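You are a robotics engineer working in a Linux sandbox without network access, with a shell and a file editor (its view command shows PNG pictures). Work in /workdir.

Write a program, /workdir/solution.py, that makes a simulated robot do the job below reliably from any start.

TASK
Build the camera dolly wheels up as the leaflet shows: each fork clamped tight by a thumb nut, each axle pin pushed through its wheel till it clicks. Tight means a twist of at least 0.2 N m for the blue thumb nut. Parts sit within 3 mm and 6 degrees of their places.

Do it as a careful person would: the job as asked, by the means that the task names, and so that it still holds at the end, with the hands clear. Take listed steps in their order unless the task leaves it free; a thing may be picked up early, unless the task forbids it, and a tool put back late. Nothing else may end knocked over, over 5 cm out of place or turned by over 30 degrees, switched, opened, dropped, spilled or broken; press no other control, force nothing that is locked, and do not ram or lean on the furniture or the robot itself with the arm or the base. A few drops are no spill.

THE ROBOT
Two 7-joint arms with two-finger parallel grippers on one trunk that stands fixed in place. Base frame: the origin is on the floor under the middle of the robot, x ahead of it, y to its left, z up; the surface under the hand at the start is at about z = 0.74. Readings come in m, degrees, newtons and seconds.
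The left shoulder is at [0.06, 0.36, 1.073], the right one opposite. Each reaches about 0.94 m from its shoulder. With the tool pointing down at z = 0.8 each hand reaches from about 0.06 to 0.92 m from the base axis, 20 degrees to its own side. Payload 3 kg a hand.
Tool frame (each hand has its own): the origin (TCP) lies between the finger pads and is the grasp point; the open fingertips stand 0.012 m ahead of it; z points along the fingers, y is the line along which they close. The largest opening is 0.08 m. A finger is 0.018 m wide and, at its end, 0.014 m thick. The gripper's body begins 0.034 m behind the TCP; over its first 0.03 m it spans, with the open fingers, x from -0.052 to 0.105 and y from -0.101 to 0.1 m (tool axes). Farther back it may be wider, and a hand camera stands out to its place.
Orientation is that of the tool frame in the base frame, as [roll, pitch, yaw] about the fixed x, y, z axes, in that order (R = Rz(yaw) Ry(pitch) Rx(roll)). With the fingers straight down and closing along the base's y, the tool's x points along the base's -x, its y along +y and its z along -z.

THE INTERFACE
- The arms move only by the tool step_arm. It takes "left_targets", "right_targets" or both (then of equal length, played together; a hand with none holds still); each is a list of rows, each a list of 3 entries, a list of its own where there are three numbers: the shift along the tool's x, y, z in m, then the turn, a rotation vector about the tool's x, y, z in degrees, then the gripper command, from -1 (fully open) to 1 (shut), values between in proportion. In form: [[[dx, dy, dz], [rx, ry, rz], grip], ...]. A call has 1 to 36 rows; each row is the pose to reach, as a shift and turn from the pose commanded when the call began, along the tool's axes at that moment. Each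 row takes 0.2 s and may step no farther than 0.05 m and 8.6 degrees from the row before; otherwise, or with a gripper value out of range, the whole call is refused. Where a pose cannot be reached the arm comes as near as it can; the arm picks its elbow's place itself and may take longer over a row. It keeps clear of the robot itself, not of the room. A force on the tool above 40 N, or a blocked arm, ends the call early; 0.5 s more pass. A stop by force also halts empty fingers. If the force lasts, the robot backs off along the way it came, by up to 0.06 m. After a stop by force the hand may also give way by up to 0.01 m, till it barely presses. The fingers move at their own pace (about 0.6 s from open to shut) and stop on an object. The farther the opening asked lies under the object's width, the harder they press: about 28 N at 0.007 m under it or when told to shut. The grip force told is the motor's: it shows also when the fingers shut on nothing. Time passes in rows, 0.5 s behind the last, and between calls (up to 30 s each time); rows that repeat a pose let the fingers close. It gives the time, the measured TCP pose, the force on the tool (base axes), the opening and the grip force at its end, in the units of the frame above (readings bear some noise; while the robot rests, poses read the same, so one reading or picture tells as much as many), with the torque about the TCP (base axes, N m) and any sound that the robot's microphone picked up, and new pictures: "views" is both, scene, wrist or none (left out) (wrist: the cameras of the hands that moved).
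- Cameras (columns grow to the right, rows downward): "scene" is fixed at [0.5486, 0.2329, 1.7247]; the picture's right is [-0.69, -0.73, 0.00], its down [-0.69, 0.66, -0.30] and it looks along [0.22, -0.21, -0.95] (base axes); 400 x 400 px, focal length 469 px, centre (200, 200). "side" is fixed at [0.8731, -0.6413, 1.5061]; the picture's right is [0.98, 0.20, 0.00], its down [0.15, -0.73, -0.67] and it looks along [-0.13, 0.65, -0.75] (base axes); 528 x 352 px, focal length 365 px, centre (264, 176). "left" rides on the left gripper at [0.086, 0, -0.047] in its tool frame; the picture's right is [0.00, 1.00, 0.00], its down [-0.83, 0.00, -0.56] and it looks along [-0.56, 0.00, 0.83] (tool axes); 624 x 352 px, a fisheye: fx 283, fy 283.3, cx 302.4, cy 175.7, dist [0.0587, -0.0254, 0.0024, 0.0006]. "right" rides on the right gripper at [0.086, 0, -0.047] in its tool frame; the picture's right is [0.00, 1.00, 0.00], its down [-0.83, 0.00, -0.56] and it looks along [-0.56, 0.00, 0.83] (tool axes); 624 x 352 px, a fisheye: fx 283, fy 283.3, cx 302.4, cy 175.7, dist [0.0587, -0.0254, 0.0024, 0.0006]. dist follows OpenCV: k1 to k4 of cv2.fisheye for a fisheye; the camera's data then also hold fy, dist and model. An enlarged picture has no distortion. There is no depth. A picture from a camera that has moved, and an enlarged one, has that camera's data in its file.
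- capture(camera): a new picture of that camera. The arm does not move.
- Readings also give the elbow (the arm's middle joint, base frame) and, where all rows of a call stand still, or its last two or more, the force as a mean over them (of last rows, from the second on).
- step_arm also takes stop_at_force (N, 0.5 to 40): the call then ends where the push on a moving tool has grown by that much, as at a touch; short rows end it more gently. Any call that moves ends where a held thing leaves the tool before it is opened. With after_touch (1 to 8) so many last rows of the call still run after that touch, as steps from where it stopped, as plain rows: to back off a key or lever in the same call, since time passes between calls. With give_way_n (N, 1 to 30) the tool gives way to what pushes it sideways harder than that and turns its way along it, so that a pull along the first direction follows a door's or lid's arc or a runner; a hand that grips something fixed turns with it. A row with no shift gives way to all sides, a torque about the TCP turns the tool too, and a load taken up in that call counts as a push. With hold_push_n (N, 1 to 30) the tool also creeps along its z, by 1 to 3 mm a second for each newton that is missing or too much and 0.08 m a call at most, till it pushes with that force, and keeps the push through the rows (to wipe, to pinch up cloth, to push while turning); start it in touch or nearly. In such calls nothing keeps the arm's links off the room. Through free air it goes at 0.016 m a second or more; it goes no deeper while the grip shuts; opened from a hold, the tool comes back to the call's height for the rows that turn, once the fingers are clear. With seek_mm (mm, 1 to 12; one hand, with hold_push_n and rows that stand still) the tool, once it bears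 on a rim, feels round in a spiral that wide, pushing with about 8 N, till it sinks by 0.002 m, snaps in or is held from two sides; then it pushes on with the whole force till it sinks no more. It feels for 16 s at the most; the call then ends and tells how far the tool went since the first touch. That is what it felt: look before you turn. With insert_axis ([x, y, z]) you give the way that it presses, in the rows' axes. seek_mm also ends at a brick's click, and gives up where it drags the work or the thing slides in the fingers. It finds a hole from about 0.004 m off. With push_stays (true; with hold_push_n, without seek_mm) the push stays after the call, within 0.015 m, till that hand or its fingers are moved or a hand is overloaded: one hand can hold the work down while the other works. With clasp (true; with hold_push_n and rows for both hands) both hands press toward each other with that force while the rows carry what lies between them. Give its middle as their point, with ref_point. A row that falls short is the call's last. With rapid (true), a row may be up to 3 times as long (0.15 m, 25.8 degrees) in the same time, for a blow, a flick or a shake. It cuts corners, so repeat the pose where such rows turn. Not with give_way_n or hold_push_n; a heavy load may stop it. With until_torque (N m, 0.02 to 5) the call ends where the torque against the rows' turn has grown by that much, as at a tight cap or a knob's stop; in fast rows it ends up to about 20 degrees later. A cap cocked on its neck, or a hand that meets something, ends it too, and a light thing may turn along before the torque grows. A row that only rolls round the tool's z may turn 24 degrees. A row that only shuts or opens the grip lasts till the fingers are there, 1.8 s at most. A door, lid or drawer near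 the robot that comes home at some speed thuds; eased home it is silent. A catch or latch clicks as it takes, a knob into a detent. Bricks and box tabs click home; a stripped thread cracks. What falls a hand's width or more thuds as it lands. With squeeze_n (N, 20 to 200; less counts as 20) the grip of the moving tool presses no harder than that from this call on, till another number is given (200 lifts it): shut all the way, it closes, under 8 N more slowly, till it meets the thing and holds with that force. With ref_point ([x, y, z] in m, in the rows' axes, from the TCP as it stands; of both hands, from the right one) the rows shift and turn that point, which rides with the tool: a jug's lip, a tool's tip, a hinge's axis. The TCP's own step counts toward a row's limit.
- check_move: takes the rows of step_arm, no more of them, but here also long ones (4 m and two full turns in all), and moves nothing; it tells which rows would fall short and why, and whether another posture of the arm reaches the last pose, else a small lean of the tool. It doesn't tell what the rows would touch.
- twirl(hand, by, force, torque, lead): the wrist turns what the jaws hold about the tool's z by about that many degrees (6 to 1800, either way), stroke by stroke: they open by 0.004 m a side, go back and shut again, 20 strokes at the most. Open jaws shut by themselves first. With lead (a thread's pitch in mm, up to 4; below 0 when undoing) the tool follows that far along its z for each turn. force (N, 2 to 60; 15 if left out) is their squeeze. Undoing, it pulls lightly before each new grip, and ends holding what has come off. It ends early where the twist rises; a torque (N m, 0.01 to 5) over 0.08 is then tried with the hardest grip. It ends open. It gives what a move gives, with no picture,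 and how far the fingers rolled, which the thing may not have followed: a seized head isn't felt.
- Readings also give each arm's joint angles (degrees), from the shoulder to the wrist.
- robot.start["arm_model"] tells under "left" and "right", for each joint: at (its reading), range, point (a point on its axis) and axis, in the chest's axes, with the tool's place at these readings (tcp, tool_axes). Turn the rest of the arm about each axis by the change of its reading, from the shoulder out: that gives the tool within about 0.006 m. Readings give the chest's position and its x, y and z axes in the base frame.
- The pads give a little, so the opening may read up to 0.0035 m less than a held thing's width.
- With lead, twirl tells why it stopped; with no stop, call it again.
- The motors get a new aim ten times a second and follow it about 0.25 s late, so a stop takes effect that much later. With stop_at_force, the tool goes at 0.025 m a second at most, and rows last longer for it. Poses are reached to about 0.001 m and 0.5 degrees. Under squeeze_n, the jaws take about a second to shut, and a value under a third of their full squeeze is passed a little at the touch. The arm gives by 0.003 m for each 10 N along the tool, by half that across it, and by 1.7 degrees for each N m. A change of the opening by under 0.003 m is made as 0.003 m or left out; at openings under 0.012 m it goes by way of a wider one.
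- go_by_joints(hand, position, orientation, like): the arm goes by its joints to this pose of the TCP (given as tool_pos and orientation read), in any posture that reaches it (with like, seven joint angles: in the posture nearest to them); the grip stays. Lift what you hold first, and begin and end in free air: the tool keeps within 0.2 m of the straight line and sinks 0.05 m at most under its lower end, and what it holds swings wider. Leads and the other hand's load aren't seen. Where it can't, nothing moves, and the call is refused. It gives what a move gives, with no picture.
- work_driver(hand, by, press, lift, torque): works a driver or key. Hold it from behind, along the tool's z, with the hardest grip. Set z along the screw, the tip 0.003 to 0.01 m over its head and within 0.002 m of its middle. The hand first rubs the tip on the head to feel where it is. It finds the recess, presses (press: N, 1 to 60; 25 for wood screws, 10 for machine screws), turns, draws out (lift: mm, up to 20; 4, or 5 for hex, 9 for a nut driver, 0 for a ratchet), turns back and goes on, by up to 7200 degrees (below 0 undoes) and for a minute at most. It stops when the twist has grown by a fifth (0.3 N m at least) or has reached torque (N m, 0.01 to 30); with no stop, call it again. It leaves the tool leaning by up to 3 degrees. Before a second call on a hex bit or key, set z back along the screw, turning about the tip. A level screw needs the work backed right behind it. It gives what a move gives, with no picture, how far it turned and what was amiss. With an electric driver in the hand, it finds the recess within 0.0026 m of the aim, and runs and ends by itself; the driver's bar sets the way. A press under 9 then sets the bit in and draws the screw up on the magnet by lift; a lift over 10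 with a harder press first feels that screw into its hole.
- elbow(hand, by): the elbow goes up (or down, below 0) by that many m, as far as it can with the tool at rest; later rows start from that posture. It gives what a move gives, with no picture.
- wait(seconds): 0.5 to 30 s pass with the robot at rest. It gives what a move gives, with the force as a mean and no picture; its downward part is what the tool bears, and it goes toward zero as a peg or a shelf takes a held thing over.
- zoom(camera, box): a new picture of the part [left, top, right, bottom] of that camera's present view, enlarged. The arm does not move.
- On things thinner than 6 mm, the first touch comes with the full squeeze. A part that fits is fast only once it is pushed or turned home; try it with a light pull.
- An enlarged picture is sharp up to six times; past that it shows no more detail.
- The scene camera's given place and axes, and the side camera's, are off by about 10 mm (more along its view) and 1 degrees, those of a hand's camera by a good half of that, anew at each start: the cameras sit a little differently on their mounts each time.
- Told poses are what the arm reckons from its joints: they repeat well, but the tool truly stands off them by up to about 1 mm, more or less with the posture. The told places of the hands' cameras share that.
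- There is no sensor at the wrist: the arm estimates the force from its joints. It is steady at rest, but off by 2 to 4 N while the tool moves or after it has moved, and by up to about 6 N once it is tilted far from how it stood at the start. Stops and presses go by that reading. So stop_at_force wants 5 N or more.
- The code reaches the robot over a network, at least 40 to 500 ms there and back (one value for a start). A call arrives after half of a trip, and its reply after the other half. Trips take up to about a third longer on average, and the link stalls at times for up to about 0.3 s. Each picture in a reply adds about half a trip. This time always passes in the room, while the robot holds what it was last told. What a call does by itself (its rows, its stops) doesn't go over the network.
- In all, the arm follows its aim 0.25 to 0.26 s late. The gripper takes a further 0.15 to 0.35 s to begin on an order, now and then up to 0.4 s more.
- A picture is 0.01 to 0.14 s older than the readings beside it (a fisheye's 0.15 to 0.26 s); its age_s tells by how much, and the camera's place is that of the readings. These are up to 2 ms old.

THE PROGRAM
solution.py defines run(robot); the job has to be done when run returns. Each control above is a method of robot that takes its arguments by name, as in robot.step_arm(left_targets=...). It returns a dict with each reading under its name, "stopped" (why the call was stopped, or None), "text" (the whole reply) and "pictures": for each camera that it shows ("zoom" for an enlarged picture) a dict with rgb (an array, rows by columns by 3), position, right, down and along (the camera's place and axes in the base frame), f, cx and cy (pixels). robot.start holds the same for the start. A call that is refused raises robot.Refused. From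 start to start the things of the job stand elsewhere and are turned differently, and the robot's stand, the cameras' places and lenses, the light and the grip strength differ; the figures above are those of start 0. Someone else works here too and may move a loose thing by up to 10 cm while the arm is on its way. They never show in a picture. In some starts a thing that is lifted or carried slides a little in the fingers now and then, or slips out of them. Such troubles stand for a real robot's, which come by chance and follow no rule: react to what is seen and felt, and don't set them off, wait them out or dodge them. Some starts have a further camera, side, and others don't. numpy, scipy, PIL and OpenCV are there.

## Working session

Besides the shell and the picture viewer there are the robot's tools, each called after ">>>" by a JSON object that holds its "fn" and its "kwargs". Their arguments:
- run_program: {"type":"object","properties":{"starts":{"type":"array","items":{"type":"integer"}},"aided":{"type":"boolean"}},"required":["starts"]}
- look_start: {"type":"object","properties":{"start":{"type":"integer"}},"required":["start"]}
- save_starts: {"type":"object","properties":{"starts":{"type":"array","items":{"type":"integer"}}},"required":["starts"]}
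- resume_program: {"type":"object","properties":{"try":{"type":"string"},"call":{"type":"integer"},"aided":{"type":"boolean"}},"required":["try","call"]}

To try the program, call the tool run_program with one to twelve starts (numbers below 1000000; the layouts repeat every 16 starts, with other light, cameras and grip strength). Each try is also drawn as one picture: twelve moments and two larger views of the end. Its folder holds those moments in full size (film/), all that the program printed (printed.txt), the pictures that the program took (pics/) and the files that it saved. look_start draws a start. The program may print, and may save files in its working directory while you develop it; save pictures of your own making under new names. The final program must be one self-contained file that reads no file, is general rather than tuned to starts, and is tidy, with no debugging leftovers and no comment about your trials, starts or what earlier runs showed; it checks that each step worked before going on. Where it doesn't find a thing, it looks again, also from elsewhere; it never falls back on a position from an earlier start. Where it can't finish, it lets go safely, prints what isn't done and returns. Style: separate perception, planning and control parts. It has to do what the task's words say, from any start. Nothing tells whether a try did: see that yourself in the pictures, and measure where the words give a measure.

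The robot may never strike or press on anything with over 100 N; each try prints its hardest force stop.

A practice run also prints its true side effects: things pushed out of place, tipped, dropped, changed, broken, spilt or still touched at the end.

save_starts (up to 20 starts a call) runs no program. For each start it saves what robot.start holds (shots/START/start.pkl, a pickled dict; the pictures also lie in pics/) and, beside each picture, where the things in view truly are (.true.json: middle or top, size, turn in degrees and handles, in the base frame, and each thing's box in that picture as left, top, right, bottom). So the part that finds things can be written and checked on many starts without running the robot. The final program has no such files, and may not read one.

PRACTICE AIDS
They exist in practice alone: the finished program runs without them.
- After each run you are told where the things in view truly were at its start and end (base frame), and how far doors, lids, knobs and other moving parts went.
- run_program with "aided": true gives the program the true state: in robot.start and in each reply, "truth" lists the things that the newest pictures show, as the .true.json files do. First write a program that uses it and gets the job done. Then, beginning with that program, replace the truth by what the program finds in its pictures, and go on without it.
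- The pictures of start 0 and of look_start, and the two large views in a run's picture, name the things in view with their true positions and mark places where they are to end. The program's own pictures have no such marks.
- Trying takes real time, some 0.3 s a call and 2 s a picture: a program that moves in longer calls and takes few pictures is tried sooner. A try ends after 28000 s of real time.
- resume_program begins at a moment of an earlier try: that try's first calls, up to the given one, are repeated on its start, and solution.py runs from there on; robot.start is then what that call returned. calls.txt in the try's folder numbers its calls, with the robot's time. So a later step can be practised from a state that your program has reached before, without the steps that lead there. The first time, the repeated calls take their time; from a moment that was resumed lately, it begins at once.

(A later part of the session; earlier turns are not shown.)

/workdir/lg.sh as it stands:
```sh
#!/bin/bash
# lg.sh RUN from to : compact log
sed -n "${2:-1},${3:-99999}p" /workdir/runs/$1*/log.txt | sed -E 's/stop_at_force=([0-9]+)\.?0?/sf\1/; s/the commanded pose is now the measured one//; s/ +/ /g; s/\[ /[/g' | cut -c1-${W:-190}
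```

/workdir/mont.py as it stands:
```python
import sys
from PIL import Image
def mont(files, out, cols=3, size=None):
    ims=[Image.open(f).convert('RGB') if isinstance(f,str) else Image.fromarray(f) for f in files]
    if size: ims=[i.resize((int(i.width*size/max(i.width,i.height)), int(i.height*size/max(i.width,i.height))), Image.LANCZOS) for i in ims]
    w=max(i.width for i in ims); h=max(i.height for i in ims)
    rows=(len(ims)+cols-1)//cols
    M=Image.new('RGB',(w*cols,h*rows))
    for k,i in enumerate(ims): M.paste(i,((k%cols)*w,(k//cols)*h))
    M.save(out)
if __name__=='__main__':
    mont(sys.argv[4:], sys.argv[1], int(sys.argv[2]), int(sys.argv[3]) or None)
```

```bash
cd /workdir
grep -n "==== advance" runs/017_start32/log.txt | head -8; W=170 ./lg.sh 017_start32 $(grep -n "place_nut" runs/017_start32/log.txt | head -1 | cut -d: -f1) $(grep -n "place_nut" runs/017_start32/log.txt | sed -n 2p | cut -d: -f1)
```

```text
83: 100.7 #45 ==== advance [0, 0, 0, 0] deck [801.  -49.1] 68.3
104: 151.0 #60 ==== advance [0, 1, 0, 0] deck [800.6 -48.6] 68.4
129: 187.3 #79 ==== advance [1, 1, 0, 0] deck [799.  -48.8] 67.7
153: 220.1 #97 ==== advance [1, 1, 0, 1] deck [801.7 -48.4] 67.8
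168: 243.0 #108 ==== advance [1, 1, 0, 1] deck [674.3 -53.2] 99.6
189: 272.8 #123 ==== advance [1, 1, 1, 1] deck [672.6 -51.5] 99.4
309: 512.2 #224 ==== advance [2, 1, 1, 1] deck [666.3 -52. ] 96.8
378: 647.3 #283 ==== advance [2, 1, 2, 1] deck [664.6 -48.8] 98.2
 282.5 #129 == place_nut left near left
 282.5 #129 == bring left near left
 286.4 #130 l 16 [618.6 -10.2 793.8] hd10/0 F [0.7 1. 0.2] Tz -0.07 w25.0/22 j7 34.1 
 286.4 #131 held_pose p37 nut 0.84 [2.1 -0.4 -0.7 0.2 -1.3 -0. ] at [620.7 -10.3 777.1] 9.5 col1
 286.4 #131 relocate p37 fork 0.78 [-3.5 -1.4 -0. -0. -0. -0.2] at [607.2 -15.2 748. ] 99.2 
 288.2 #132 l 2 [604.5 -15.1 786.7] hd9/1 F [0.7 -0.1 -0.4] Tz -0.13 w25.0/21 j7 33.7 
 289.2 #133 l 2 [605.5 -14.5 780.3] hd10/1 F [0.6 0.3 0.4] Tz -0.05 w25.0/21 j7 33.8 
 290.4 #134 l 3 sf8 [606.3 -15.1 775.7] hd9/1 F [0.5 0.1 1. ] Tz -0.06 w25.0/21 j7 33.5 TOUCH3 
 295.0 #135 l 20 [607.5 -14.2 775.3] hd-134/1 F [0.1 1.8 3.1] Tz 0.09 w25.0/21 j7 -88.2 
 298.0 #136 l 12 [607.5 -15.3 774.9] hd144/2 F [3.1 2.2 3.1] Tz 0.06 w25.0/21 j7 -160.9 
 299.2 #137 l 2 [606.9 -15.7 773.4] hd144/2 F [0.8 0.4 0.1] Tz 0.06 w35.0/0 j7 -160.9 
 300.6 #138 l 4 [606.5 -15. 813.5] hd144/2 F [0.2 0.1 -0.3] Tz -0.14 w35.0/0 j7 -162.0 
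 300.6 #138 == finish_nut left near left
 302.9 #139 l 8 [616.3 21.8 842.8] hd-170/0 F [0.2 -0.3 -0.5] Tz -0.03 w35.0/0 j7 -125.7 
 302.9 #140 relocate p38 fork 0.85 [0.6 1.2 0.1 0. 0. -0.6] at [606. -14.7 748.1] 98.5 
 302.9 #140 along_its_way p38 nut 0.83 [-0.1 0. 5.7 -0.1 -0. 0. ]
 302.9 #140 == run_nut_down left near left 5.7
 307.8 #141 l 20 [608.8 -3.3 835.1] hd-8/0 F [0.4 0.4 0.4] Tz 0.0 w35.0/0 j7 22.8 
 310.6 #142 l 11 [606.1 -15.1 806.8] hd65/0 F [0.8 0.7 1.2] Tz -0.01 w35.0/0 j7 88.2 
 311.6 #143 l 2 squeeze_n=35 [606. -14.9 806.8] hd65/0 F [0.8 0.7 1.1] Tz -0.04 w35.0/0 j7 88.2 
 312.6 #144 l 2 [606. -14.9 801.3] hd65/0 F [0.5 -0.3 -0.1] Tz 0.02 w35.0/0 j7 88.1 
 314.8 #145 l 8 sf8 [606.3 -14.3 775. ] hd66/0 F [0.5 0.8 -0.5] Tz 0.06 w35.0/0 j7 88.4 
 316.2 #146 l 2 [606.6 -14.4 774.1] hd66/0 F [0.1 -0.8 -0.3] Tz 0.09 w25.0/20 j7 88.4 
 319.4 #147 l 13 [605.6 -14.5 773.2] hd142/0 F [0.4 -0.7 -1.5] Tz -0.14 w25.0/21 j7 -159.8 
 320.7 #148 l 2 [605.6 -14.5 773.2] hd142/0 F [0.2 0.6 -0.6] Tz -0.17 w32.0/0 j7 -159.5 
 323.9 #149 l 13 [606.3 -14.2 774.6] hd47/0 F [0.6 0.3 -0.9] Tz 0.03 w32.0/0 j7 72.0 
 325.3 #150 l 2 [606.2 -14.7 774.5] hd47/0 F [1.6 -0.5 0.2] Tz 0.06 w25.0/21 j7 71.8 
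 328.5 #151 l 13 [605.9 -14.6 773.7] hd140/0 F [0.9 0.7 0.6] Tz -0.02 w25.0/21 j7 -161.9 
 329.9 #152 l 2 [605.9 -14.6 773.7] hd140/0 F [0.7 0.6 0.7] Tz -0.03 w32.0/0 j7 -161.8 
 333.1 #153 l 13 [606.1 -14.3 774.5] hd47/0 F [0.9 0.8 -0.5] Tz 0.12 w32.0/0 j7 72.9 
 334.3 #154 l 2 [606.3 -14.3 774.4] hd47/0 F [1.5 1.9 -0.6] Tz 0.14 w25.0/21 j7 72.4 
 337.5 #155 l 13 [605.4 -14.3 773.5] hd139/0 F [-1.1 2.3 -0.3] Tz 0.17 w25.0/21 j7 -162.3 
 339.3 #156 l 2 [605.5 -14.3 773.5] hd139/0 F [1.5 0.3 -0.3] Tz 0.14 w33.0/0 j7 -162.5 
 342.5 #157 l 13 [605.8 -14.5 773.7] hd47/0 F [0.6 0.4 -1. ] Tz -0.02 w33.0/0 j7 73.3 
 343.9 #158 l 2 [605.9 -14.9 774.3] hd47/0 F [1.1 -0.5 0.1] Tz -0.08 w25.0/21 j7 73.1 
 347.1 #159 l 13 [605.7 -14.7 773.4] hd139/0 F [0.2 2.8 0.4] Tz 0.11 w25.0/21 j7 -162.3 
 348.5 #160 l 2 [605.7 -14.8 773.4] hd139/0 F [0.7 0.8 0.2] Tz 0.09 w33.0/0 j7 -162.3 
 351.7 #161 l 13 [606.1 -14.3 774.3] hd47/0 F [-0.1 1.2 0. ] Tz 0.03 w33.0/0 j7 73.1 
 353.3 #162 l 2 [605.6 -14.6 774.3] hd46/0 F [-0.8 1.1 0.8] Tz -0.02 w25.0/20 j7 73.0 
 356.6 #163 l 13 [605.7 -14.7 773.4] hd138/1 F [-0.8 1.4 1. ] Tz -0.12 w25.0/21 j7 -162.4 
 358.0 #164 l 2 [605.7 -14.7 773.4] hd138/1 F [-0.3 0.8 1. ] Tz -0.12 w32.0/0 j7 -162.4 
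 361.2 #165 l 13 [606.9 -13.9 774.5] hd46/0 F [1. -0.2 0.1] Tz 0.01 w32.0/0 j7 72.2 
 362.6 #166 l 2 [606.3 -14.5 774.3] hd45/0 F [-1.6 1.4 0.8] Tz 0.02 w25.0/22 j7 71.6 
 365.8 #167 l 13 [605.2 -14.3 773.7] hd139/0 F [-4.4 2.8 0.4] Tz 0.1 w25.0/20 j7 -161.8 
 367.4 #168 l 2 [605.3 -14.3 773.8] hd139/1 F [-0.6 0.8 -0.3] Tz 0.14 w32.0/0 j7 -161.9 
 370.8 #169 l 13 [606. -14.7 773.9] hd46/0 F [0.4 -0.1 0.4] Tz 0.01 w32.0/0 j7 73.0 
 372.0 #170 l 2 [606.3 -14.5 774.9] hd46/0 F [0.9 2. 1.7] Tz 0.07 w25.0/21 j7 73.0 
 375.2 #171 l 13 [605.1 -14.4 774.1] hd137/0 F [-4.8 1.1 3.4] Tz -0.11 w25.0/21 j7 -162.3 
 376.8 #172 l 2 [605.1 -14.4 774.1] hd137/0 F [-0.1 -1. 0.4] Tz -0.08 w32.0/0 j7 -162.5 
 380.0 #173 l 13 [606.1 -14.8 774.5] hd46/0 F [0.9 0.7 0.6] Tz -0.09 w32.0/0 j7 73.6 
 381.2 #174 l 2 [606. -14.7 774.4] hd45/0 F [-0.1 -0.3 1. ] Tz 0.05 w25.0/21 j7 73.5 
 384.4 #175 l 13 [605.8 -14.6 773.9] hd137/0 F [1.3 -0.5 0.1] Tz 0.11 w25.0/21 j7 -162.7 
 385.8 #176 l 2 [605.8 -14.6 773.9] hd137/0 F [1.1 -0.2 0. ] Tz 0.1 w33.0/0 j7 -162.7 
 387.6 #177 l 6 [606.3 -13.6 774.7] hd-103/0 F [0.2 -0.1 0. ] Tz -0.12 w33.0/0 j7 -54.4 
 388.6 #178 l 2 squeeze_n=200 [606.2 -13.8 774.4] hd-103/0 F [0.4 0.4 -0.5] Tz -0.09 w33.0/0 j7 -54.7 
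 396.8 #179 twirl l 0 by=60 force=60 torque=0.22 [606.2 -14.9 774.9] hd-163/0 F [1.3 -1.4 0.7] Tz -0.24 w38.5/0 j7 -108.3 fingers rolled: 60.0 | strokes: 1
 398.2 #180 l 4 [605.7 -14.2 814.4] hd-163/0 F [0.2 -1.1 0.8] Tz -0.18 w39.0/0 j7 -109.4 
 398.2 #180 -> run_nut_down False
 399.7 #181 l 4 [615.9 22.2 843.2] hd-171/0 F [0.8 1. 0. ] Tz -0.08 w39.0/0 j7 -120.5 
 399.7 #182 relocate p39 fork 0.82 [1.3 1.1 0. 0. -0. 0.2] at [604.7 -13.6 748. ] 98.7 
 399.7 #182 along_its_way p39 nut 0.79 [-0.1 -0. -0.7 -0.1 -0.1 -0. ]
 399.7 #182 == run_nut_down left near left -0.7
 404.8 #183 l 20 [607.7 -2.9 835.2] hd-8/0 F [0.2 1. -0.1] Tz -0.02 w33.0/0 j7 28.1 
 407.6 #184 l 11 [604.3 -14.2 806.5] hd65/0 F [-0.6 -0.3 0.4] Tz -0.09 w33.0/0 j7 94.4 
 408.6 #185 l 2 squeeze_n=35 [604.3 -14.1 806.4] hd65/0 F [-0.5 -0.2 0.3] Tz -0.08 w33.0/0 j7 94.4 
 409.6 #186 l 2 [605.3 -13.5 801.9] hd65/0 F [0.2 0.6 -0.2] Tz -0.05 w33.0/0 j7 94.3 
 411.8 #187 l 8 sf8 [604. -13.9 774.3] hd66/0 F [0.2 0.5 0.8] Tz 0.09 w33.0/0 j7 94.7 
 413.2 #188 l 2 [604.4 -14.1 774.6] hd66/0 F [3.8 -0.9 0.1] Tz 0.03 w25.3/22 j7 94.7 
 416.6 #189 l 14 [603.7 -13.6 774. ] hd136/0 F [-1. 0.9 3. ] Tz 0.01 w25.0/21 j7 -161.7 
 418.4 #190 l 2 [604.1 -13.6 772.7] hd136/0 F [-0.6 0.5 0. ] Tz -0.08 w33.0/0 j7 -161.7 
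 420.2 #191 l 6 [604.6 -12.9 774.6] hd-103/0 F [-0.9 0.7 0. ] Tz -0.03 w33.0/0 j7 -52.2 
 421.2 #192 l 2 squeeze_n=200 [604.3 -13.3 774.5] hd-104/0 F [-0.3 0.6 -0.4] Tz -0.05 w33.0/0 j7 -52.6 
 429.4 #193 twirl l 0 by=60 force=60 torque=0.22 [604.2 -14.2 775. ] hd-164/0 F [-0.2 -2.7 0. ] Tz -0.04 w38.5/0 j7 -107.7 fingers rolled: 60.0 | strokes: 1
 430.8 #194 l 4 [604.3 -13.5 814.7] hd-164/0 F [0.8 0.4 -0.7] Tz -0.34 w39.3/0 j7 -108.9 
 430.8 #194 -> run_nut_down False
 432.2 #195 l 4 [614.2 23.2 842.7] hd-171/0 F [1. 0.8 0.5] Tz 0.1 w39.3/0 j7 -119.6 
 432.2 #196 relocate p40 fork 0.79 [1.2 1.1 -0. -0. -0. -0.1] at [603.5 -12.6 748. ] 98.6 
 432.2 #196 along_its_way p40 nut 0.85 [-0. -0. -0.6 -0.1 -0. -0. ]
 432.2 #196 == run_nut_down left near left -0.6
 437.4 #197 l 20 [607. -1.8 834.5] hd-8/0 F [-0.7 -0.6 0. ] Tz 0.13 w33.3/0 j7 29.2 
 440.2 #198 l 11 [603.2 -12.3 806.5] hd65/0 F [-0.2 1. 0. ] Tz 0.04 w33.3/0 j7 95.0 
 441.3 #199 l 2 squeeze_n=35 [603.1 -12.3 806.4] hd65/0 F [-0.2 1.1 -0.1] Tz 0.01 w33.3/0 j7 95.0 
 442.3 #200 l 2 [603.8 -12.9 801.7] hd66/0 F [0.4 -0.2 0.7] Tz 0.09 w33.3/0 j7 95.9 
 444.5 #201 l 8 sf8 [603.2 -12.9 774.1] hd66/0 F [0.5 0.5 -0.1] Tz 0.22 w33.3/0 j7 95.2 
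 445.9 #202 l 2 [603.3 -12.9 774.2] hd66/0 F [1.2 0.5 0.8] Tz 0.24 w25.3/20 j7 95.2 
 449.3 #203 l 14 [603.3 -11.9 773.7] hd136/0 F [0.1 -0.5 0.6] Tz 0.03 w25.0/21 j7 -161.6 
 450.5 #204 l 2 [603.3 -11.9 773.7] hd136/0 F [0.2 -0.4 0.6] Tz -0.08 w33.0/0 j7 -161.6 
 452.3 #205 l 6 [603.4 -12. 774. ] hd-104/0 F [0.1 0.4 0.7] Tz -0.01 w33.0/0 j7 -51.5 
 453.3 #206 l 2 squeeze_n=200 [603.3 -12.3 773.9] hd-105/0 F [0.1 0.6 0.9] Tz -0.05 w33.0/0 j7 -51.9 
 470.7 #207 twirl l 0 by=60 force=60 torque=0.22 [603.1 -12.1 774.3] hd-165/0 F [0.3 -1. -0.5] Tz 0.01 w39.0/0 j7 -109.3 fingers rolled: 60.0 | strokes: 3
 472.1 #208 l 4 [602.6 -12.7 814.1] hd-165/0 F [0. 0.4 0.1] Tz -0.08 w39.3/0 j7 -110.3 
 472.1 #208 -> run_nut_down False
 473.5 #209 l 4 [613.7 25.2 843.3] hd-171/0 F [0.2 1. -0.8] Tz 0.04 w39.3/0 j7 -119.7 
 473.5 #210 relocate p41 fork 0.83 [2.3 1.1 0.1 0. -0. -1.2] at [602.1 -10.5 748.1] 97.4 
 473.5 #210 along_its_way p41 nut 0.84 [-0.2 -0. -0.7 -0. 0. 0. ]
 473.5 #210 == run_nut_down left near left -0.7
 479.1 #211 l 20 [604.7 -0.1 834.4] hd-8/0 F [-0.2 1. 0.1] Tz 0.0 w33.3/0 j7 29.5 
 481.9 #212 l 11 [601.1 -10.6 805.7] hd65/0 F [1.1 0.2 -0.8] Tz -0.14 w33.3/0 j7 95.8 
 482.9 #213 l 2 squeeze_n=35 [601.2 -10.6 805.8] hd65/0 F [1. 0.3 -0.9] Tz -0.14 w33.3/0 j7 95.8 
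 483.9 #214 l 2 [602.4 -10.5 802.1] hd66/0 F [0.7 0.2 -0.3] Tz -0.15 w33.3/0 j7 96.0 
 486.4 #215 l 9 sf8 [601.7 -10.7 773.7] hd66/0 F [0.1 1.7 0.4] Tz 0.09 w33.3/0 j7 95.4 
 487.8 #216 l 2 [602.1 -10.8 774. ] hd66/0 F [0.7 0.3 1.9] Tz 0.03 w25.3/21 j7 95.4 
 491.2 #217 l 14 [602.5 -10.7 773.5] hd135/0 F [2.4 0.7 -0.8] Tz 0.0 w24.8/21 j7 -161.8 
 492.4 #218 l 2 [602.5 -10.7 773.4] hd135/0 F [0.1 0.6 -0.4] Tz -0.14 w32.8/0 j7 -161.9 
 494.3 #219 l 6 [601.6 -10.6 774.7] hd-105/0 F [-0.4 -1.3 -0.2] Tz -0.17 w32.8/0 j7 -52.2 
 495.3 #220 l 2 squeeze_n=200 [601.6 -10.7 774.5] hd-105/0 F [-0.4 -0.9 -0.4] Tz -0.09 w32.8/0 j7 -52.4 
 508.2 #221 twirl l 0 by=60 force=60 torque=0.22 [601.4 -11. 774.6] hd-110/0 F [0. 1.2 -0.7] Tz -0.06 w39.0/0 j7 -56.7 the twist at the wrist rose to the torque asked for
 509.6 #222 l 4 [601.4 -10.6 814.3] hd-110/0 F [0.3 1. 0.9] Tz -0.17 w39.0/0 j7 -57.9 
 509.6 #222 -> run_nut_down True
 512.2 #223 l 10 [612.2 26.5 842.8] hd-172/0 F [-0.5 1. 1. ] Tz -0.06 w39.0/0 j7 -118.5 
 512.2 #224 relocate p42 fork 0.81 [1.1 1.1 0.1 0. -0. -0.6] at [600.8 -9.5 748.1] 96.8 
 512.2 #224 along_its_way p42 nut 0.84 [-0.2 0. -0.7 -0. -0.1 0. ]
 512.2 #224 ==== advance [2, 1, 1, 1] deck [666.3 -52. ] 96.8
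 512.2 #224 == mount left nut [699.6 158.5 740. ] far left
 516.9 #225 l 16 [699.9 157.8 818.8] hd-60/0 F [0.7 -1.1 -0.2] Tz 0.08 w39.0/0 j7 -31.9 
 516.9 #226 relocate p43 nut 0.81 [-0.7 2. -0. 0. 0. 0.1] at [698.9 160.5 740. ] 0.1 col1
 518.4 #227 l 2 [698.8 160.7 783.8] hd-53/0 F [0.8 0.6 -1. ] Tz -0.02 w39.0/0 j7 -24.9 
 520.6 #228 l 8 sf8 [699.6 160.1 756.1] hd-53/0 F [0.4 1.3 0.8] Tz -0.07 w39.0/0 j7 -24.6 
 522.0 #229 l 2 [699.1 160.5 756. ] hd-53/0 F [0. 0.5 -0.2] Tz -0.07 w25.0/21 j7 -24.9 
 523.5 #230 l 4 [698.7 160.3 787.8] hd-53/0 F [1. -0.7 -0.4] Tz -0.15 w25.0/21 j7 -24.5 
 523.5 #230 == place_nut left far left
```

```bash
cd /workdir && for s in 35 36 45; do echo "--- $s"; grep -n "!!" runs/017_start$s/log.txt; done; n=$(grep -n "!!" runs/017_start36/log.txt | head -1 | cut -d: -f1); W=170 ./lg.sh 017_start36 $((n-28)) $((n+95)) | grep -vE " (l|r) 1[34] .*w(25|32|33)\.[0-9]/(0|3)"
```

```text
--- 35
343: 603.7 #250 !! bring a nut slipped from the fingers
439: 802.5 #326 !! bring a nut slipped from the fingers
567:1021.4 #423 !! finish_wheel the wheel does not lie in its fork at the far right site
--- 36
498: 852.6 #376 !! finish_nut no nut is seen at the far right site
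520: 893.3 #389 !! shift the fingers met something on the way to a nut
--- 45
545: 893.6 #416 !! bring the left arm fell short of its aim
572: 936.4 #434 !! mount a wheel slipped from the fingers
 808.3 #355 == bring right far right
 812.9 #356 r 20 [712.9 -117. 831.6] hd151/0 F [1.7 -0.5 0.4] Tz -0.14 w24.8/33 j7 -119.3 
 814.7 #357 r 6 [713.7 -86. 793.4] hd175/0 F [-0.6 0.1 0.2] Tz -0.15 w24.8/34 j7 -139.5 
 814.7 #358 held_pose p53 nut 0.76 [3. 0.2 -2.5 0. -1.7 0. ] at [710.8 -85.9 774.9] 175.1 col1
 814.7 #358 relocate p53 fork 0.64 [4.5 0.8 0. 0. -0. -0.7] at [725.8 -92.3 748. ] -95.4 
 816.2 #359 r 2 [728.6 -92. 788.6] hd175/2 F [0.7 0.8 0.2] Tz -0.14 w24.8/33 j7 -139.6 
 817.2 #360 r 2 [727.6 -93.3 782.9] hd175/2 F [1. 0.6 0.5] Tz -0.04 w24.8/33 j7 -139.6 
 818.5 #361 r 3 sf8 [729.2 -92.3 777.7] hd175/2 F [1.7 0.5 1.5] Tz 0.02 w24.8/33 j7 -139.6 TOUCH3 
 823.2 #362 r 20 [723.7 -94.1 777.4] hd32/2 F [-0.2 0.8 2.4] Tz -0.21 w24.8/33 j7 -12.3 
 826.6 #363 r 14 [724.9 -89.4 777.7] hd-65/2 F [2.1 -0.3 4.9] Tz -0.1 w24.8/33 j7 73.7 
 828.0 #364 r 2 [723.8 -90.3 775.2] hd-65/2 F [-0.3 -1.1 1.4] Tz -0.1 w34.7/0 j7 73.6 
 829.3 #365 r 4 [725.3 -90.8 815.1] hd-65/2 F [-0.5 -1.1 0.6] Tz -0.16 w34.7/0 j7 74.2 
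 829.3 #365 == finish_nut right far right
 831.9 #366 r 10 [707.2 -125.6 842.6] hd-5/0 F [-0.9 0.3 0.4] Tz -0.14 w34.7/0 j7 18.2 
 831.9 #367 relocate p54 fork 0.76 [0.9 -0.5 0. 0. 0. -0.6] at [725.3 -93.1 748. ] -95.9 
 831.9 #367 along_its_way p54 nut 0.00 [0. 0. 0.1 -0. 0. 0. ]
 836.9 #368 r 20 [735. -128. 842.9] hd158/0 F [-1.8 1.3 1. ] Tz -0.09 w34.7/0 j7 -130.7 
 838.1 #369 r 3 [738.1 -128.3 844. ] hd175/0 F [-1.3 0.6 0.2] Tz -0.09 w34.7/0 j7 -145.6 
 838.1 #370 relocate p55 fork 0.82 [-0.6 0.2 0. -0. 0. 0. ] at [725.5 -92.5 748. ] -95.9 
 838.1 #370 along_its_way p55 nut 0.14 [-0.1 0. 9. -0. -0. 0. ]
 843.1 #371 r 20 [714.2 -126.6 842.9] hd13/0 F [-0.1 -0.1 -0.2] Tz -0.13 w34.7/0 j7 1.4 
 845.1 #372 r 7 [706.9 -125.9 842.5] hd-35/0 F [0.6 1.2 -2.6] Tz 0.06 w34.7/0 j7 45.9 
 845.1 #373 relocate p56 fork 0.71 [0.1 -0.2 -0. 0. -0. 0.2] at [725.3 -92.6 748. ] -95.7 
 845.1 #373 along_its_way p56 nut 0.00 [-0.2 0. 1.8 -0. -0.1 0. ]
 850.0 #374 r 20 [728.3 -127.6 843.3] hd130/0 F [0.5 -0.6 0.6] Tz -0.1 w34.7/0 j7 -104.4 
 852.6 #375 r 10 [737.4 -128. 843.2] hd-155/0 F [0.1 -0.7 -0.6] Tz -0.17 w34.7/0 j7 -173.1 
 852.6 #376 relocate p57 fork 0.84 [0. 0.3 -0.1 0. 0. -0. ] at [725.7 -92.6 747.9] -95.7 
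 852.6 #376 along_its_way p57 nut 0.00 [0.4 0. 8.5 -0. 0.1 0. ]
 852.6 #376 !! finish_nut no nut is seen at the far right site
 852.6 #376 == free_hand
 852.6 #376 == find_deck
 857.6 #377 r 20 [583.1 -98.8 917.9] hd55/10 F [0.5 -1.6 0.2] Tz -0.05 w79.9/0 j7 -33.3 
 859.2 #378 r 5 [552.3 -92.1 932.8] hd25/12 F [-0.4 -0.2 -1.2] Tz -0.19 w79.9/0 j7 5.6 
 859.2 #379 detect p58 deck 6.7s 0.38[673.3 -35.7 748. ]/83/t0
 859.2 #379 ==== advance [2, 2, 2, 1] deck [673.3 -35.7] 83.6
 859.2 #379 == search nut 
 868.0 #380 r 7 [713.8 -127. 900.1] hd0/10 F [0.7 1.6 -2. ] Tz -0.06 w79.9/0 j7 16.3 
 868.0 #381 detect_stray p59 nut 5.4s 0.23[722. -70.5 750. ]/0/t0 0.33[717.7 -73. 760.6]/24/t152
 876.2 #382 r 10 [725.6 -151.5 899.8] hd65/5 F [-0.6 0.5 0.9] Tz -0.12 w79.9/0 j7 -41.8 
 876.2 #383 detect_stray p60 nut 4.7s 0.31[718.6 -74. 750. ]/0/t0 0.57[718.6 -72. 761.4]/-100/t97
 876.2 #383 -> search True
 876.2 #383 ==== advance [2, 2, 2, 1] deck [673.3 -35.7] 83.6
 876.2 #383 == make_way nut
 876.2 #383 == shift nut 
 884.3 #384 r 12 [520.4 -400.2 959.9] hd0/0 F [0.4 0.3 0. ] Tz -0.08 w79.9/0 j7 -4.6 
 888.3 #385 l 17 [702.4 -56.4 829.4] hd-90/21 F [0. -1.8 0.7] Tz 0.21 w38.8/0 j7 -37.8 
 888.3 #386 relocate p61 nut 0.77 [1.4 -1.1 -0.4 -1.4 -2. 0. ] at [719.2 -82.6 761.4] -103.2 col1
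 889.9 #387 l 4 [719.9 -60.5 788.5] hd-91/25 F [-0.7 0.4 1.6] Tz 0.21 w38.8/0 j7 -55.5 
 892.0 #388 l 8 sf8 [720.3 -70.8 774.2] hd-91/23 F [-1.9 -0.3 2.1] Tz 0.05 w38.8/0 j7 -54.0 TOUCH8 
 893.3 #389 l 4 sf8 [720.8 -71.6 773.9] hd-91/24 F [-0.3 -2.6 2.8] Tz 0.09 w38.8/0 j7 -54.3 TOUCH3 
 893.3 #389 !! shift the fingers met something on the way to a nut
 893.3 #389 == free_hand
 894.5 #390 l 3 [720.7 -57.2 799.6] hd-91/25 F [-1.2 -0.4 0.3] Tz 0.05 w38.8/0 j7 -55.4 
 894.5 #390 == find_deck
 899.1 #391 l 20 [587.6 -82.9 957.7] hd30/0 F [1.7 -0.5 -0.2] Tz 0.03 w80.0/0 j7 76.4 
 899.1 #392 detect p62 deck 5.4s 0.35[674.7 -37.4 748.1]/83/t0
 899.1 #392 ==== advance [2, 2, 2, 1] deck [674.7 -37.4] 83.5
 899.1 #392 == make_way nut
 899.1 #392 == shift nut 
 908.5 #393 l 15 [520.6 400.5 960.1] hd-0/0 F [0.5 -0.8 -1. ] Tz 0.06 w80.0/0 j7 -5.5 
 912.5 #394 r 17 [703.8 -41.2 823.5] hd91/33 F [1.8 0.9 -1.3] Tz -0.24 w38.1/0 j7 -30.6 
 912.5 #395 relocate p63 nut 0.66 [-1.9 0.7 1.2 -0.9 -5.6 0. ] at [718.6 -81.2 763.2] -176.8 col1
 914.3 #396 r 3 [719. -57.7 791. ] hd90/30 F [1. 0.9 -0.5] Tz -0.13 w38.1/0 j7 -46.6 
 916.5 #397 r 8 sf8 [718.4 -70.5 767.5] hd89/30 F [1.3 0.4 0.1] Tz -0.11 w38.1/0 j7 -45.7 
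 917.9 #398 r 2 [718.6 -70.5 767.8] hd89/30 F [1.5 0.3 0.7] Tz -0.11 w24.8/33 j7 -45.7 
 919.2 #399 r 4 [718.6 -70.6 800. ] hd89/30 F [0.2 0.7 -0.5] Tz -0.23 w24.8/33 j7 -46.3 
 919.2 #399 == lay_down right
 923.3 #400 r 16 [668.4 -243.1 780.7] hd60/25 F [-0.6 -1.2 0.6] Tz -0.07 w24.8/33 j7 -66.5 
 925.5 #401 r 9 sf8 [668.6 -243.2 758.1] hd60/25 F [0.4 -1.9 0.3] Tz -0.05 w24.8/33 j7 -66.5 TOUCH8 
 926.8 #402 r 2 [668.7 -243.4 758. ] hd60/25 F [0.3 -2.1 0.4] Tz -0.06 w34.8/0 j7 -66.4 
 928.2 #403 r 4 [660.3 -257.5 794.4] hd60/25 F [-0.2 -1.6 -1.4] Tz -0.17 w34.8/0 j7 -66.8 
 928.2 #403 ==== advance [2, 2, 2, 1] deck [674.7 -37.4] 83.5
 928.2 #403 == search nut 
 932.2 #404 r 17 [681.4 -257.9 900. ] hd135/8 F [-1.4 -0.2 -2.4] Tz -0.21 w80.0/0 j7 -103.4 
 932.2 #405 detect_stray p64 nut 6.0s 0.71[665.5 -247.8 750. ]/0/t0 0.38[597.5 -63.1 750. ]/0/t0 0.71[664.9 -247.4 748.6]/-36/t2
 932.2 #405 -> search True
 932.2 #405 ==== advance [2, 2, 2, 1] deck [674.7 -37.4] 83.5
 932.2 #405 == mount right nut [664.5 -247.4 738.6] far right
 941.2 #406 r 10 [667.7 -247.2 816.3] hd78/2 F [0.8 -0.6 0.1] Tz -0.06 w38.4/0 j7 -54.9 
 941.2 #407 relocate p65 nut 0.80 [-0.1 1.4 -0.9 2.3 -0.9 -0. ] at [665.2 -246.3 737.6] -36.0 col1
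 942.7 #408 r 3 [665.7 -247. 782. ] hd71/2 F [0.7 0.7 1.1] Tz -0.08 w38.4/0 j7 -48.4 
 945.1 #409 r 9 sf8 [665.6 -247. 753.5] hd71/1 F [-1. 0.1 1. ] Tz 0.0 w38.4/0 j7 -47.1 
 946.5 #410 r 2 [665.6 -247.1 753.4] hd71/1 F [-1. 0.1 1.1] Tz 0.01 w24.9/33 j7 -47.1 
 947.9 #411 r 4 [666.1 -246.8 784.8] hd71/1 F [2. -0.1 -0.4] Tz -0.17 w24.9/33 j7 -48.0 
 947.9 #411 == place_nut right far right
 947.9 #411 == bring right far right
 952.3 #412 r 18 [716.7 -91.9 793. ] hd173/0 F [0.7 0.1 0.5] Tz -0.03 w24.9/32 j7 -131.2 
 952.3 #413 held_pose p66 nut 0.74 [2.2 0.2 0.6 -0.2 -0.6 -0. ] at [714.5 -91.9 777.6] 173.5 col1
 952.3 #413 relocate p66 fork 0.64 [-1.1 -3.1 -0.1 0. -0. 1.3] at [725.8 -92.4 747.9] -95.2 
 953.8 #414 r 2 [727.6 -93. 785.3] hd174/0 F [1.2 0. -1.3] Tz -0.11 w24.9/33 j7 -133.1 
 954.8 #415 r 2 [728. -92.4 779.4] hd175/1 F [2.3 -1.1 -0.6] Tz -0.09 w24.9/34 j7 -133.1 
 956.0 #416 r 3 sf8 [728.3 -92.2 774.5] hd175/1 F [2.1 -1.1 3.5] Tz 0.08 w24.9/32 j7 -133.6 
 960.6 #417 r 20 [726.1 -94. 773.5] hd33/1 F [3.1 0.4 3.7] Tz -0.01 w24.9/33 j7 -3.8 
 963.8 #418 r 13 [725.9 -94. 773. ] hd-58/0 F [-0.7 -6.9 4.2] Tz -0.18 w24.8/33 j7 76.4 
 965.5 #419 r 2 [725.9 -94.1 773. ] hd-58/0 F [-0.2 0. -0.7] Tz -0.16 w34.8/0 j7 76.4 
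 966.9 #420 r 4 [724. -90.3 810.2] hd-57/0 F [-0.6 0.1 -0.5] Tz -0.27 w34.8/0 j7 76.5 
 966.9 #420 == finish_nut right far right
 969.3 #421 r 9 [707.9 -126.2 842.6] hd-5/0 F [0.7 0. -0.4] Tz -0.17 w34.8/0 j7 27.1 
 969.3 #422 relocate p67 fork 0.77 [1.2 -0.2 0.1 0. -0. -1. ] at [725.4 -93.5 748.1] -96.2 
 969.3 #422 along_its_way p67 nut 0.64 [0.4 0.1 6.8 -0.2 0.2 -0. ]
 969.3 #422 == run_nut_down right far right 6.8
 974.3 #423 r 20 [720.6 -101.4 834.1] hd156/0 F [1.1 -1. 0.8] Tz -0.1 w34.8/0 j7 -118.0 
 976.6 #424 r 9 [725.2 -93.5 806. ] hd-148/0 F [-2. 0.8 0.4] Tz -0.34 w34.8/0 j7 -169.8 
 977.6 #425 r 2 squeeze_n=35 [725.3 -93.5 806.1] hd-148/0 F [-1.8 0.9 0.4] Tz -0.34 w34.8/0 j7 -169.8 
 978.6 #426 r 2 [725.5 -93.3 802.3] hd-148/0 F [-0.8 0.8 0.3] Tz -0.02 w34.8/0 j7 -169.7 
 981.0 #427 r 9 sf8 [725.5 -94.1 773.3] hd-148/0 F [-0.6 1. 1.3] Tz 0.0 w34.8/0 j7 -169.5 
 982.4 #428 r 2 [725.6 -94.3 773.4] hd-148/0 F [0. 0.6 1.3] Tz 0.02 w24.8/33 j7 -169.5 
 985.5 #429 r 13 [726. -94.3 772.5] hd-63/0 F [2.7 -2.6 0.1] Tz 0.0 w24.8/33 j7 78.4 
 987.2 #430 r 2 [725.3 -93.3 772.4] hd-62/0 F [0.9 -1.4 -0.4] Tz -0.06 w32.7/0 j7 78.5 
 991.6 #432 r 2 [725.1 -93.8 773.4] hd-149/0 F [2. -1.4 -0.2] Tz -0.06 w24.9/33 j7 -168.2 
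 994.8 #433 r 13 [725.8 -94. 772.4] hd-62/0 F [3.4 -2.2 -0.3] Tz -0.11 w24.9/33 j7 78.5 
 996.1 #434 r 2 [724.9 -93.2 773.4] hd-62/0 F [-0.4 -1.6 -0.1] Tz -0.22 w32.9/0 j7 78.6 
1000.5 #436 r 2 [725.3 -93.6 773.7] hd-149/0 F [0.6 -0.9 2. ] Tz -0.14 w24.9/33 j7 -168.4 
1003.7 #437 r 13 [725.3 -93.6 772.5] hd-62/0 F [1. -0.7 -0.4] Tz -0.15 w24.9/33 j7 78.6 
1005.0 #438 r 2 [725.3 -93.6 772.5] hd-62/0 F [1.9 0. -0.5] Tz -0.27 w32.9/0 j7 78.4 
1009.6 #440 r 2 [725.4 -93.6 773.5] hd-149/0 F [1.5 -1.9 -0.6] Tz -0.28 w24.6/33 j7 -168.6 
1012.9 #441 r 13 [725.5 -93.9 772.7] hd-62/0 F [-2. -2.4 -1.4] Tz -0.27 w24.5/33 j7 78.7 
1014.1 #442 r 2 [725.5 -94. 772.6] hd-62/0 F [-1.3 -2.2 -1.4] Tz -0.21 w32.4/0 j7 78.7 
1018.6 #444 r 2 [725.1 -93.9 773.6] hd-149/0 F [1.6 -1.1 -0.1] Tz -0.1 w24.8/33 j7 -168.3 
1021.8 #445 r 13 [725.5 -93.9 772.4] hd-62/0 F [1.8 -2.4 -0.7] Tz -0.23 w24.8/33 j7 78.4 
```

```bash
cd /workdir && python3 mont.py m1.png 3 520 runs/017_start36/ov/{053.jpg,054.png,055.png,060.jpg,066.jpg,067.jpg}; for s in 32 35 36 45; do grep -A16 "== place_nut" runs/017_start$s/log.txt | grep -E "held_pose|stop_at|along_its|l 20 |r 20 |w3[45]\.[0-9]/0 " | sed -E 's/ +/ /g; s/\[ /[/g' | awk '/held_pose/{print ""; print; n=0; next} {n++; if(n<=4 || /along/) print}' | cut -c1-130; done | grep -vE "^ ?[0-9.]+ #[0-9]+ [lr] 4 \[" | head -120
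```

```text
 286.4 #131 held_pose p37 nut 0.84 [2.1 -0.4 -0.7 0.2 -1.3 -0. ] at [620.7 -10.3 777.1] 9.5 col1
 290.4 #134 l 3 stop_at_force=8.0 [606.3 -15.1 775.7] hd9/1 F [0.5 0.1 1. ] Tz -0.06 w25.0/21 j7 33.5 TOUCH3 
 295.0 #135 l 20 [607.5 -14.2 775.3] hd-134/1 F [0.1 1.8 3.1] Tz 0.09 w25.0/21 j7 -88.2 
 299.2 #137 l 2 [606.9 -15.7 773.4] hd144/2 F [0.8 0.4 0.1] Tz 0.06 w35.0/0 j7 -160.9 
 302.9 #140 along_its_way p38 nut 0.83 [-0.1 0. 5.7 -0.1 -0. 0. ]

 526.7 #232 held_pose p44 nut 0.82 [2.6 -0.4 -1.4 0.2 -1.5 -0. ] at [735. 5.8 776.1] 6.8 col1
 530.8 #235 l 3 stop_at_force=8.0 [718.3 8.2 776.4] hd8/1 F [4.1 -0.4 -1.4] Tz 0.09 w25.0/21 j7 38.6 TOUCH3 
 535.4 #236 l 20 [719.8 9.2 775.7] hd-135/1 F [-3.2 2.8 3.4] Tz 0.05 w25.0/21 j7 -91.9 
 540.6 #238 l 2 [719.8 7.8 775.5] hd135/1 F [-0.8 -0.3 0. ] Tz -0.04 w35.0/0 j7 -176.8 
 544.5 #241 along_its_way p45 nut 0.84 [-0.2 -0.1 6. -0. 0. -0. ]

 670.5 #294 held_pose p48 nut 0.83 [2.1 -0.2 -1. -0. -0.1 0. ] at [598.7 -108.5 776.6] -172.2 col1
 674.7 #297 r 3 stop_at_force=8.0 [616.1 -108.2 775.7] hd-169/0 F [-1.1 1.3 -2.6] Tz 0.27 w25.5/21 j7 -156.4 TOUCH3 
 679.3 #298 r 20 [614.4 -109.2 775.1] hd48/0 F [5.5 -0.2 1.4] Tz -0.07 w25.5/21 j7 -35.7 
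 684.5 #300 r 2 [613.1 -106.9 773.4] hd-64/0 F [-1. 1.4 -0.7] Tz 0.01 w35.5/0 j7 62.1 
 688.9 #303 along_its_way p49 nut 0.78 [0.1 0.1 6.6 -0.2 -0.1 -0. ]

 847.9 #372 held_pose p53 nut 0.78 [3.5 -0.2 -2.2 0.1 -1.4 -0. ] at [716.1 -89.8 775.1] -170.5 col1
 851.5 #375 r 3 stop_at_force=8.0 [734.8 -90.3 776.7] hd-171/2 F [0. -0.1 -0.9] Tz 0.21 w25.0/21 j7 -161.2 TOUCH3 
 856.1 #376 r 20 [732.3 -92. 776.1] hd46/2 F [6.3 2. -0.1] Tz -0.1 w25.0/21 j7 -32.8 
 861.9 #378 r 2 [732.3 -90. 775.7] hd-74/2 F [-1.8 0. -2. ] Tz 0.06 w35.0/0 j7 75.6 
 866.5 #381 along_its_way p54 nut 0.71 [0.4 0.1 6.4 -0.2 0.2 -0. ]

 268.9 #114 held_pose p31 nut 0.78 [1.3 -0.2 -1.1 0.1 -0.2 0. ] at [642.4 28.3 776.3] -5.6 col1
 273.6 #117 l 3 stop_at_force=8.0 [626.9 29.6 776.1] hd-6/0 F [-0.9 -1.6 1.1] Tz 0.08 w24.7/43 j7 27.0 TOUCH3 
 278.4 #118 l 20 [628.8 30.1 775.7] hd-149/0 F [-6.6 1.5 4.2] Tz -0.1 w24.7/42 j7 -97.6 
 283.2 #120 l 2 [628.7 29. 775.5] hd136/0 F [-0.8 0. -1.9] Tz -0.01 w35.0/0 j7 -166.4 
 287.1 #123 along_its_way p32 nut 0.00 [-0.1 -0. 6.1 0. -0.1 -0. ]

 443.5 #184 held_pose p37 nut 0.83 [3.4 0.1 -2.3 -0. -0.7 -0. ] at [603.4 -67.7 774.2] 173.9 col1
 448.1 #187 r 3 stop_at_force=8.0 [620.8 -69. 777.2] hd174/1 F [-0.2 0.3 2.6] Tz -0.03 w24.7/42 j7 -125.7 TOUCH3 
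 452.9 #188 r 20 [618. -71. 776.3] hd32/1 F [4.6 0.5 2.6] Tz 0.0 w24.7/42 j7 -2.4 
 457.9 #190 r 2 [617.9 -70.1 776.1] hd-51/1 F [0.7 1.5 1.2] Tz 0.04 w34.6/0 j7 67.8 
 461.9 #193 along_its_way p38 nut 0.74 [0.1 0. 6.8 -0.1 0. -0. ]

 644.0 #263 held_pose p44 nut 0.80 [2.5 0.1 -1.6 -0. -0.2 -0. ] at [722.4 -81.7 775.7] 174.2 col1
 648.5 #266 r 3 stop_at_force=8.0 [739.3 -83.3 776.2] hd174/0 F [-1. -0.9 4.6] Tz 0.01 w24.7/42 j7 -140.2 
 653.3 #267 r 20 [736. -84.3 775.8] hd32/0 F [-4.2 -5.5 8.8] Tz 0.08 w24.7/42 j7 -11.9 
 658.8 #269 r 2 [736.7 -81.6 775.5] hd-66/0 F [-0.6 0.7 1.7] Tz 0.03 w34.6/0 j7 75.8 
 663.2 #272 along_its_way p45 nut 0.83 [0.5 0.2 6.5 -0.2 0.1 -0. ]

 832.6 #339 held_pose p51 nut 0.83 [-0.2 -0.2 1.1 0. 0.4 -0. ] at [759.4 14.9 778.7] -6.0 col1
 837.0 #342 l 3 stop_at_force=8.0 [748.1 16.2 774.2] hd-6/1 F [-0.8 2. 3.8] Tz -0.12 w24.7/42 j7 21.3 
 841.8 #343 l 20 [746.6 15.4 773.3] hd-148/1 F [-4.4 4. 6. ] Tz -0.13 w24.7/42 j7 -111.6 
 846.6 #345 l 2 [746.8 16.4 773.1] hd145/1 F [0. -0.5 -0.6] Tz 0.03 w35.0/0 j7 -175.2 
 850.2 #348 along_its_way p52 nut 0.00 [0.1 0.1 6.1 -0.1 0. 0. ]

 350.1 #150 held_pose p38 nut 0.70 [1.3 0.1 0.7 -0.1 -0.8 0. ] at [632.7 19.1 777.9] -5.9 col1
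 353.7 #153 l 3 stop_at_force=8.0 [619.1 20.5 774.9] hd-8/1 F [0.4 -0.5 -0.1] Tz 0.04 w24.9/33 j7 28.6 TOUCH3 
 358.3 #154 l 20 [619.4 20.4 774.4] hd-151/1 F [-2.2 -0.6 1.9] Tz -0.08 w24.9/32 j7 -96.2 
 362.9 #156 l 2 [619.5 20.3 774.3] hd134/1 F [-0.8 -0.8 0.3] Tz -0.05 w34.9/0 j7 -165.9 
 366.5 #159 along_its_way p39 nut 0.00 [-0.2 -0.1 6.2 0. -0. -0. ]

 510.5 #222 held_pose p44 nut 0.72 [0.8 0. -1. -0.1 -0.5 -0. ] at [749.7 2.6 777. ] -7.6 col1
 514.5 #225 l 3 stop_at_force=8.0 [737.4 7.2 776.6] hd-5/1 F [-0.1 -0.7 -0.9] Tz -0.04 w24.8/32 j7 28.8 TOUCH3 
 519.1 #226 l 20 [737.7 7.1 776.1] hd-148/1 F [-5.7 1.4 4.4] Tz -0.01 w24.8/33 j7 -105.3 
 523.7 #228 l 2 [738. 6.8 775.8] hd137/1 F [0.1 -0.7 -0.5] Tz 0.01 w34.8/0 j7 -177.3 
 527.1 #231 along_its_way p45 nut 0.00 [0. 0. 6.3 -0.1 -0. -0. ]

 664.9 #290 held_pose p49 nut 0.75 [2.7 0.2 -2.1 -0.1 -1.8 0. ] at [594.4 -78.9 775.4] 174.3 col1
 668.9 #293 r 3 stop_at_force=8.0 [608.4 -78.2 777.2] hd176/2 F [0.8 0.6 0.5] Tz -0.05 w25.1/33 j7 -124.0 TOUCH3 
 673.5 #294 r 20 [606.3 -78.7 776.4] hd33/2 F [4. 4.5 2.5] Tz -0.14 w25.1/33 j7 -2.7 
 678.3 #296 r 2 [606.4 -77.1 776. ] hd-49/2 F [-0.4 -2.1 -0.2] Tz -0.09 w35.1/0 j7 66.3 
 681.8 #299 along_its_way p50 nut 0.72 [0.2 0.1 6.7 -0.1 0.1 -0. ]

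 814.7 #358 held_pose p53 nut 0.76 [3. 0.2 -2.5 0. -1.7 0. ] at [710.8 -85.9 774.9] 175.1 col1
 818.5 #361 r 3 stop_at_force=8.0 [729.2 -92.3 777.7] hd175/2 F [1.7 0.5 1.5] Tz 0.02 w24.8/33 j7 -139.6 TOUCH3 
 823.2 #362 r 20 [723.7 -94.1 777.4] hd32/2 F [-0.2 0.8 2.4] Tz -0.21 w24.8/33 j7 -12.3 
 828.0 #364 r 2 [723.8 -90.3 775.2] hd-65/2 F [-0.3 -1.1 1.4] Tz -0.1 w34.7/0 j7 73.6 
 831.9 #367 along_its_way p54 nut 0.00 [0. 0. 0.1 -0. 0. 0. ]

 952.3 #413 held_pose p66 nut 0.74 [2.2 0.2 0.6 -0.2 -0.6 -0. ] at [714.5 -91.9 777.6] 173.5 col1
 956.0 #416 r 3 stop_at_force=8.0 [728.3 -92.2 774.5] hd175/1 F [2.1 -1.1 3.5] Tz 0.08 w24.9/32 j7 -133.6 
 960.6 #417 r 20 [726.1 -94. 773.5] hd33/1 F [3.1 0.4 3.7] Tz -0.01 w24.9/33 j7 -3.8 
 965.5 #419 r 2 [725.9 -94.1 773. ] hd-58/0 F [-0.2 0. -0.7] Tz -0.16 w34.8/0 j7 76.4 
 969.3 #422 along_its_way p67 nut 0.64 [0.4 0.1 6.8 -0.2 0.2 -0. ]
 246.4 #115 r 20 [660.1 -182.7 830.6] hd149/0 F [0.2 -0.9 -2.6] Tz 0.11 w25.2/29 j7 -127.7 

 248.8 #117 held_pose p30 nut 0.71 [0.7 0.2 -0.8 -0.1 -0.1 -0. ] at [647.3 -112.1 775.3] -161.6 col1
 252.5 #120 r 3 stop_at_force=8.0 [660.9 -104.9 776.1] hd-160/0 F [-0.3 -0.2 1.5] Tz 0.19 w25.0/29 j7 -164.9 TOUCH3 
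 257.1 #121 r 20 [658.5 -106.5 775.8] hd57/0 F [-1.2 -0.6 2.6] Tz 0.02 w25.0/29 j7 -42.0 
 262.2 #123 r 2 [658.9 -103.9 774.3] hd-63/0 F [0.1 0.5 0.1] Tz 0.01 w35.0/0 j7 63.9 
 266.5 #126 along_its_way p31 nut 0.75 [0. 0. 6.6 -0.1 -0.1 -0. ]

 391.5 #181 held_pose p34 nut 0.78 [1.9 0.3 -2.3 -0.1 -0.7 -0. ] at [757.3 -72. 775.6] -161.6 col1
 395.5 #184 r 3 stop_at_force=8.0 [774.5 -71.3 777.4] hd-163/1 F [-0.6 0.5 1.1] Tz 0.07 w25.0/28 j7 -171.2 TOUCH3 
 400.1 #185 r 20 [773.8 -73.2 776.7] hd55/1 F [6.6 2. -1.6] Tz 0.18 w25.0/29 j7 -38.8 
 406.0 #187 r 2 [773.1 -74.5 776.3] hd-73/0 F [0.5 2.1 -0.3] Tz 0.15 w34.8/0 j7 81.2 
 410.5 #190 along_its_way p35 nut 0.78 [0.3 0.1 6.6 -0.2 0.2 -0. ]

 536.7 #245 held_pose p38 nut 0.74 [1.9 -0.2 -2.1 0.1 -0.3 0. ] at [640.1 -8.5 774.4] 16.5 col1
 540.5 #248 l 3 stop_at_force=8.0 [627.7 -9.3 777.4] hd15/0 F [-1.4 2.4 4.7] Tz 0.07 w24.7/28 j7 43.1 
 545.0 #249 l 20 [629.8 -8.2 776.7] hd-128/1 F [-4.6 1.3 9.8] Tz -0.04 w24.7/29 j7 -80.3 
 550.2 #251 l 2 [629.8 -9.9 776.3] hd142/0 F [-0.7 0.3 1. ] Tz -0.05 w34.8/0 j7 -161.7 
 554.0 #254 along_its_way p39 nut 0.86 [0. 0.1 5.8 -0.1 -0.1 -0. ]

 670.8 #304 held_pose p42 nut 0.81 [2. -0.2 -1.4 0. 0.3 0. ] at [756.9 25.9 776. ] 14.7 col1
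 674.5 #307 l 3 stop_at_force=8.0 [741.4 21.6 776.3] hd14/1 F [1. -0.8 1.4] Tz 0.01 w24.7/29 j7 40.7 TOUCH3 
 679.1 #308 l 20 [742.8 22.7 776. ] hd-128/1 F [-6.6 1.9 5.7] Tz -0.07 w24.7/30 j7 -91.8 
 684.1 #310 l 2 [743.5 21.2 775.3] hd142/1 F [-0.3 -1.6 1.4] Tz 0.01 w34.8/0 j7 -176.8 
 687.8 #313 along_its_way p43 nut 0.85 [0. -0. 6.4 -0.2 -0. -0. ]
```

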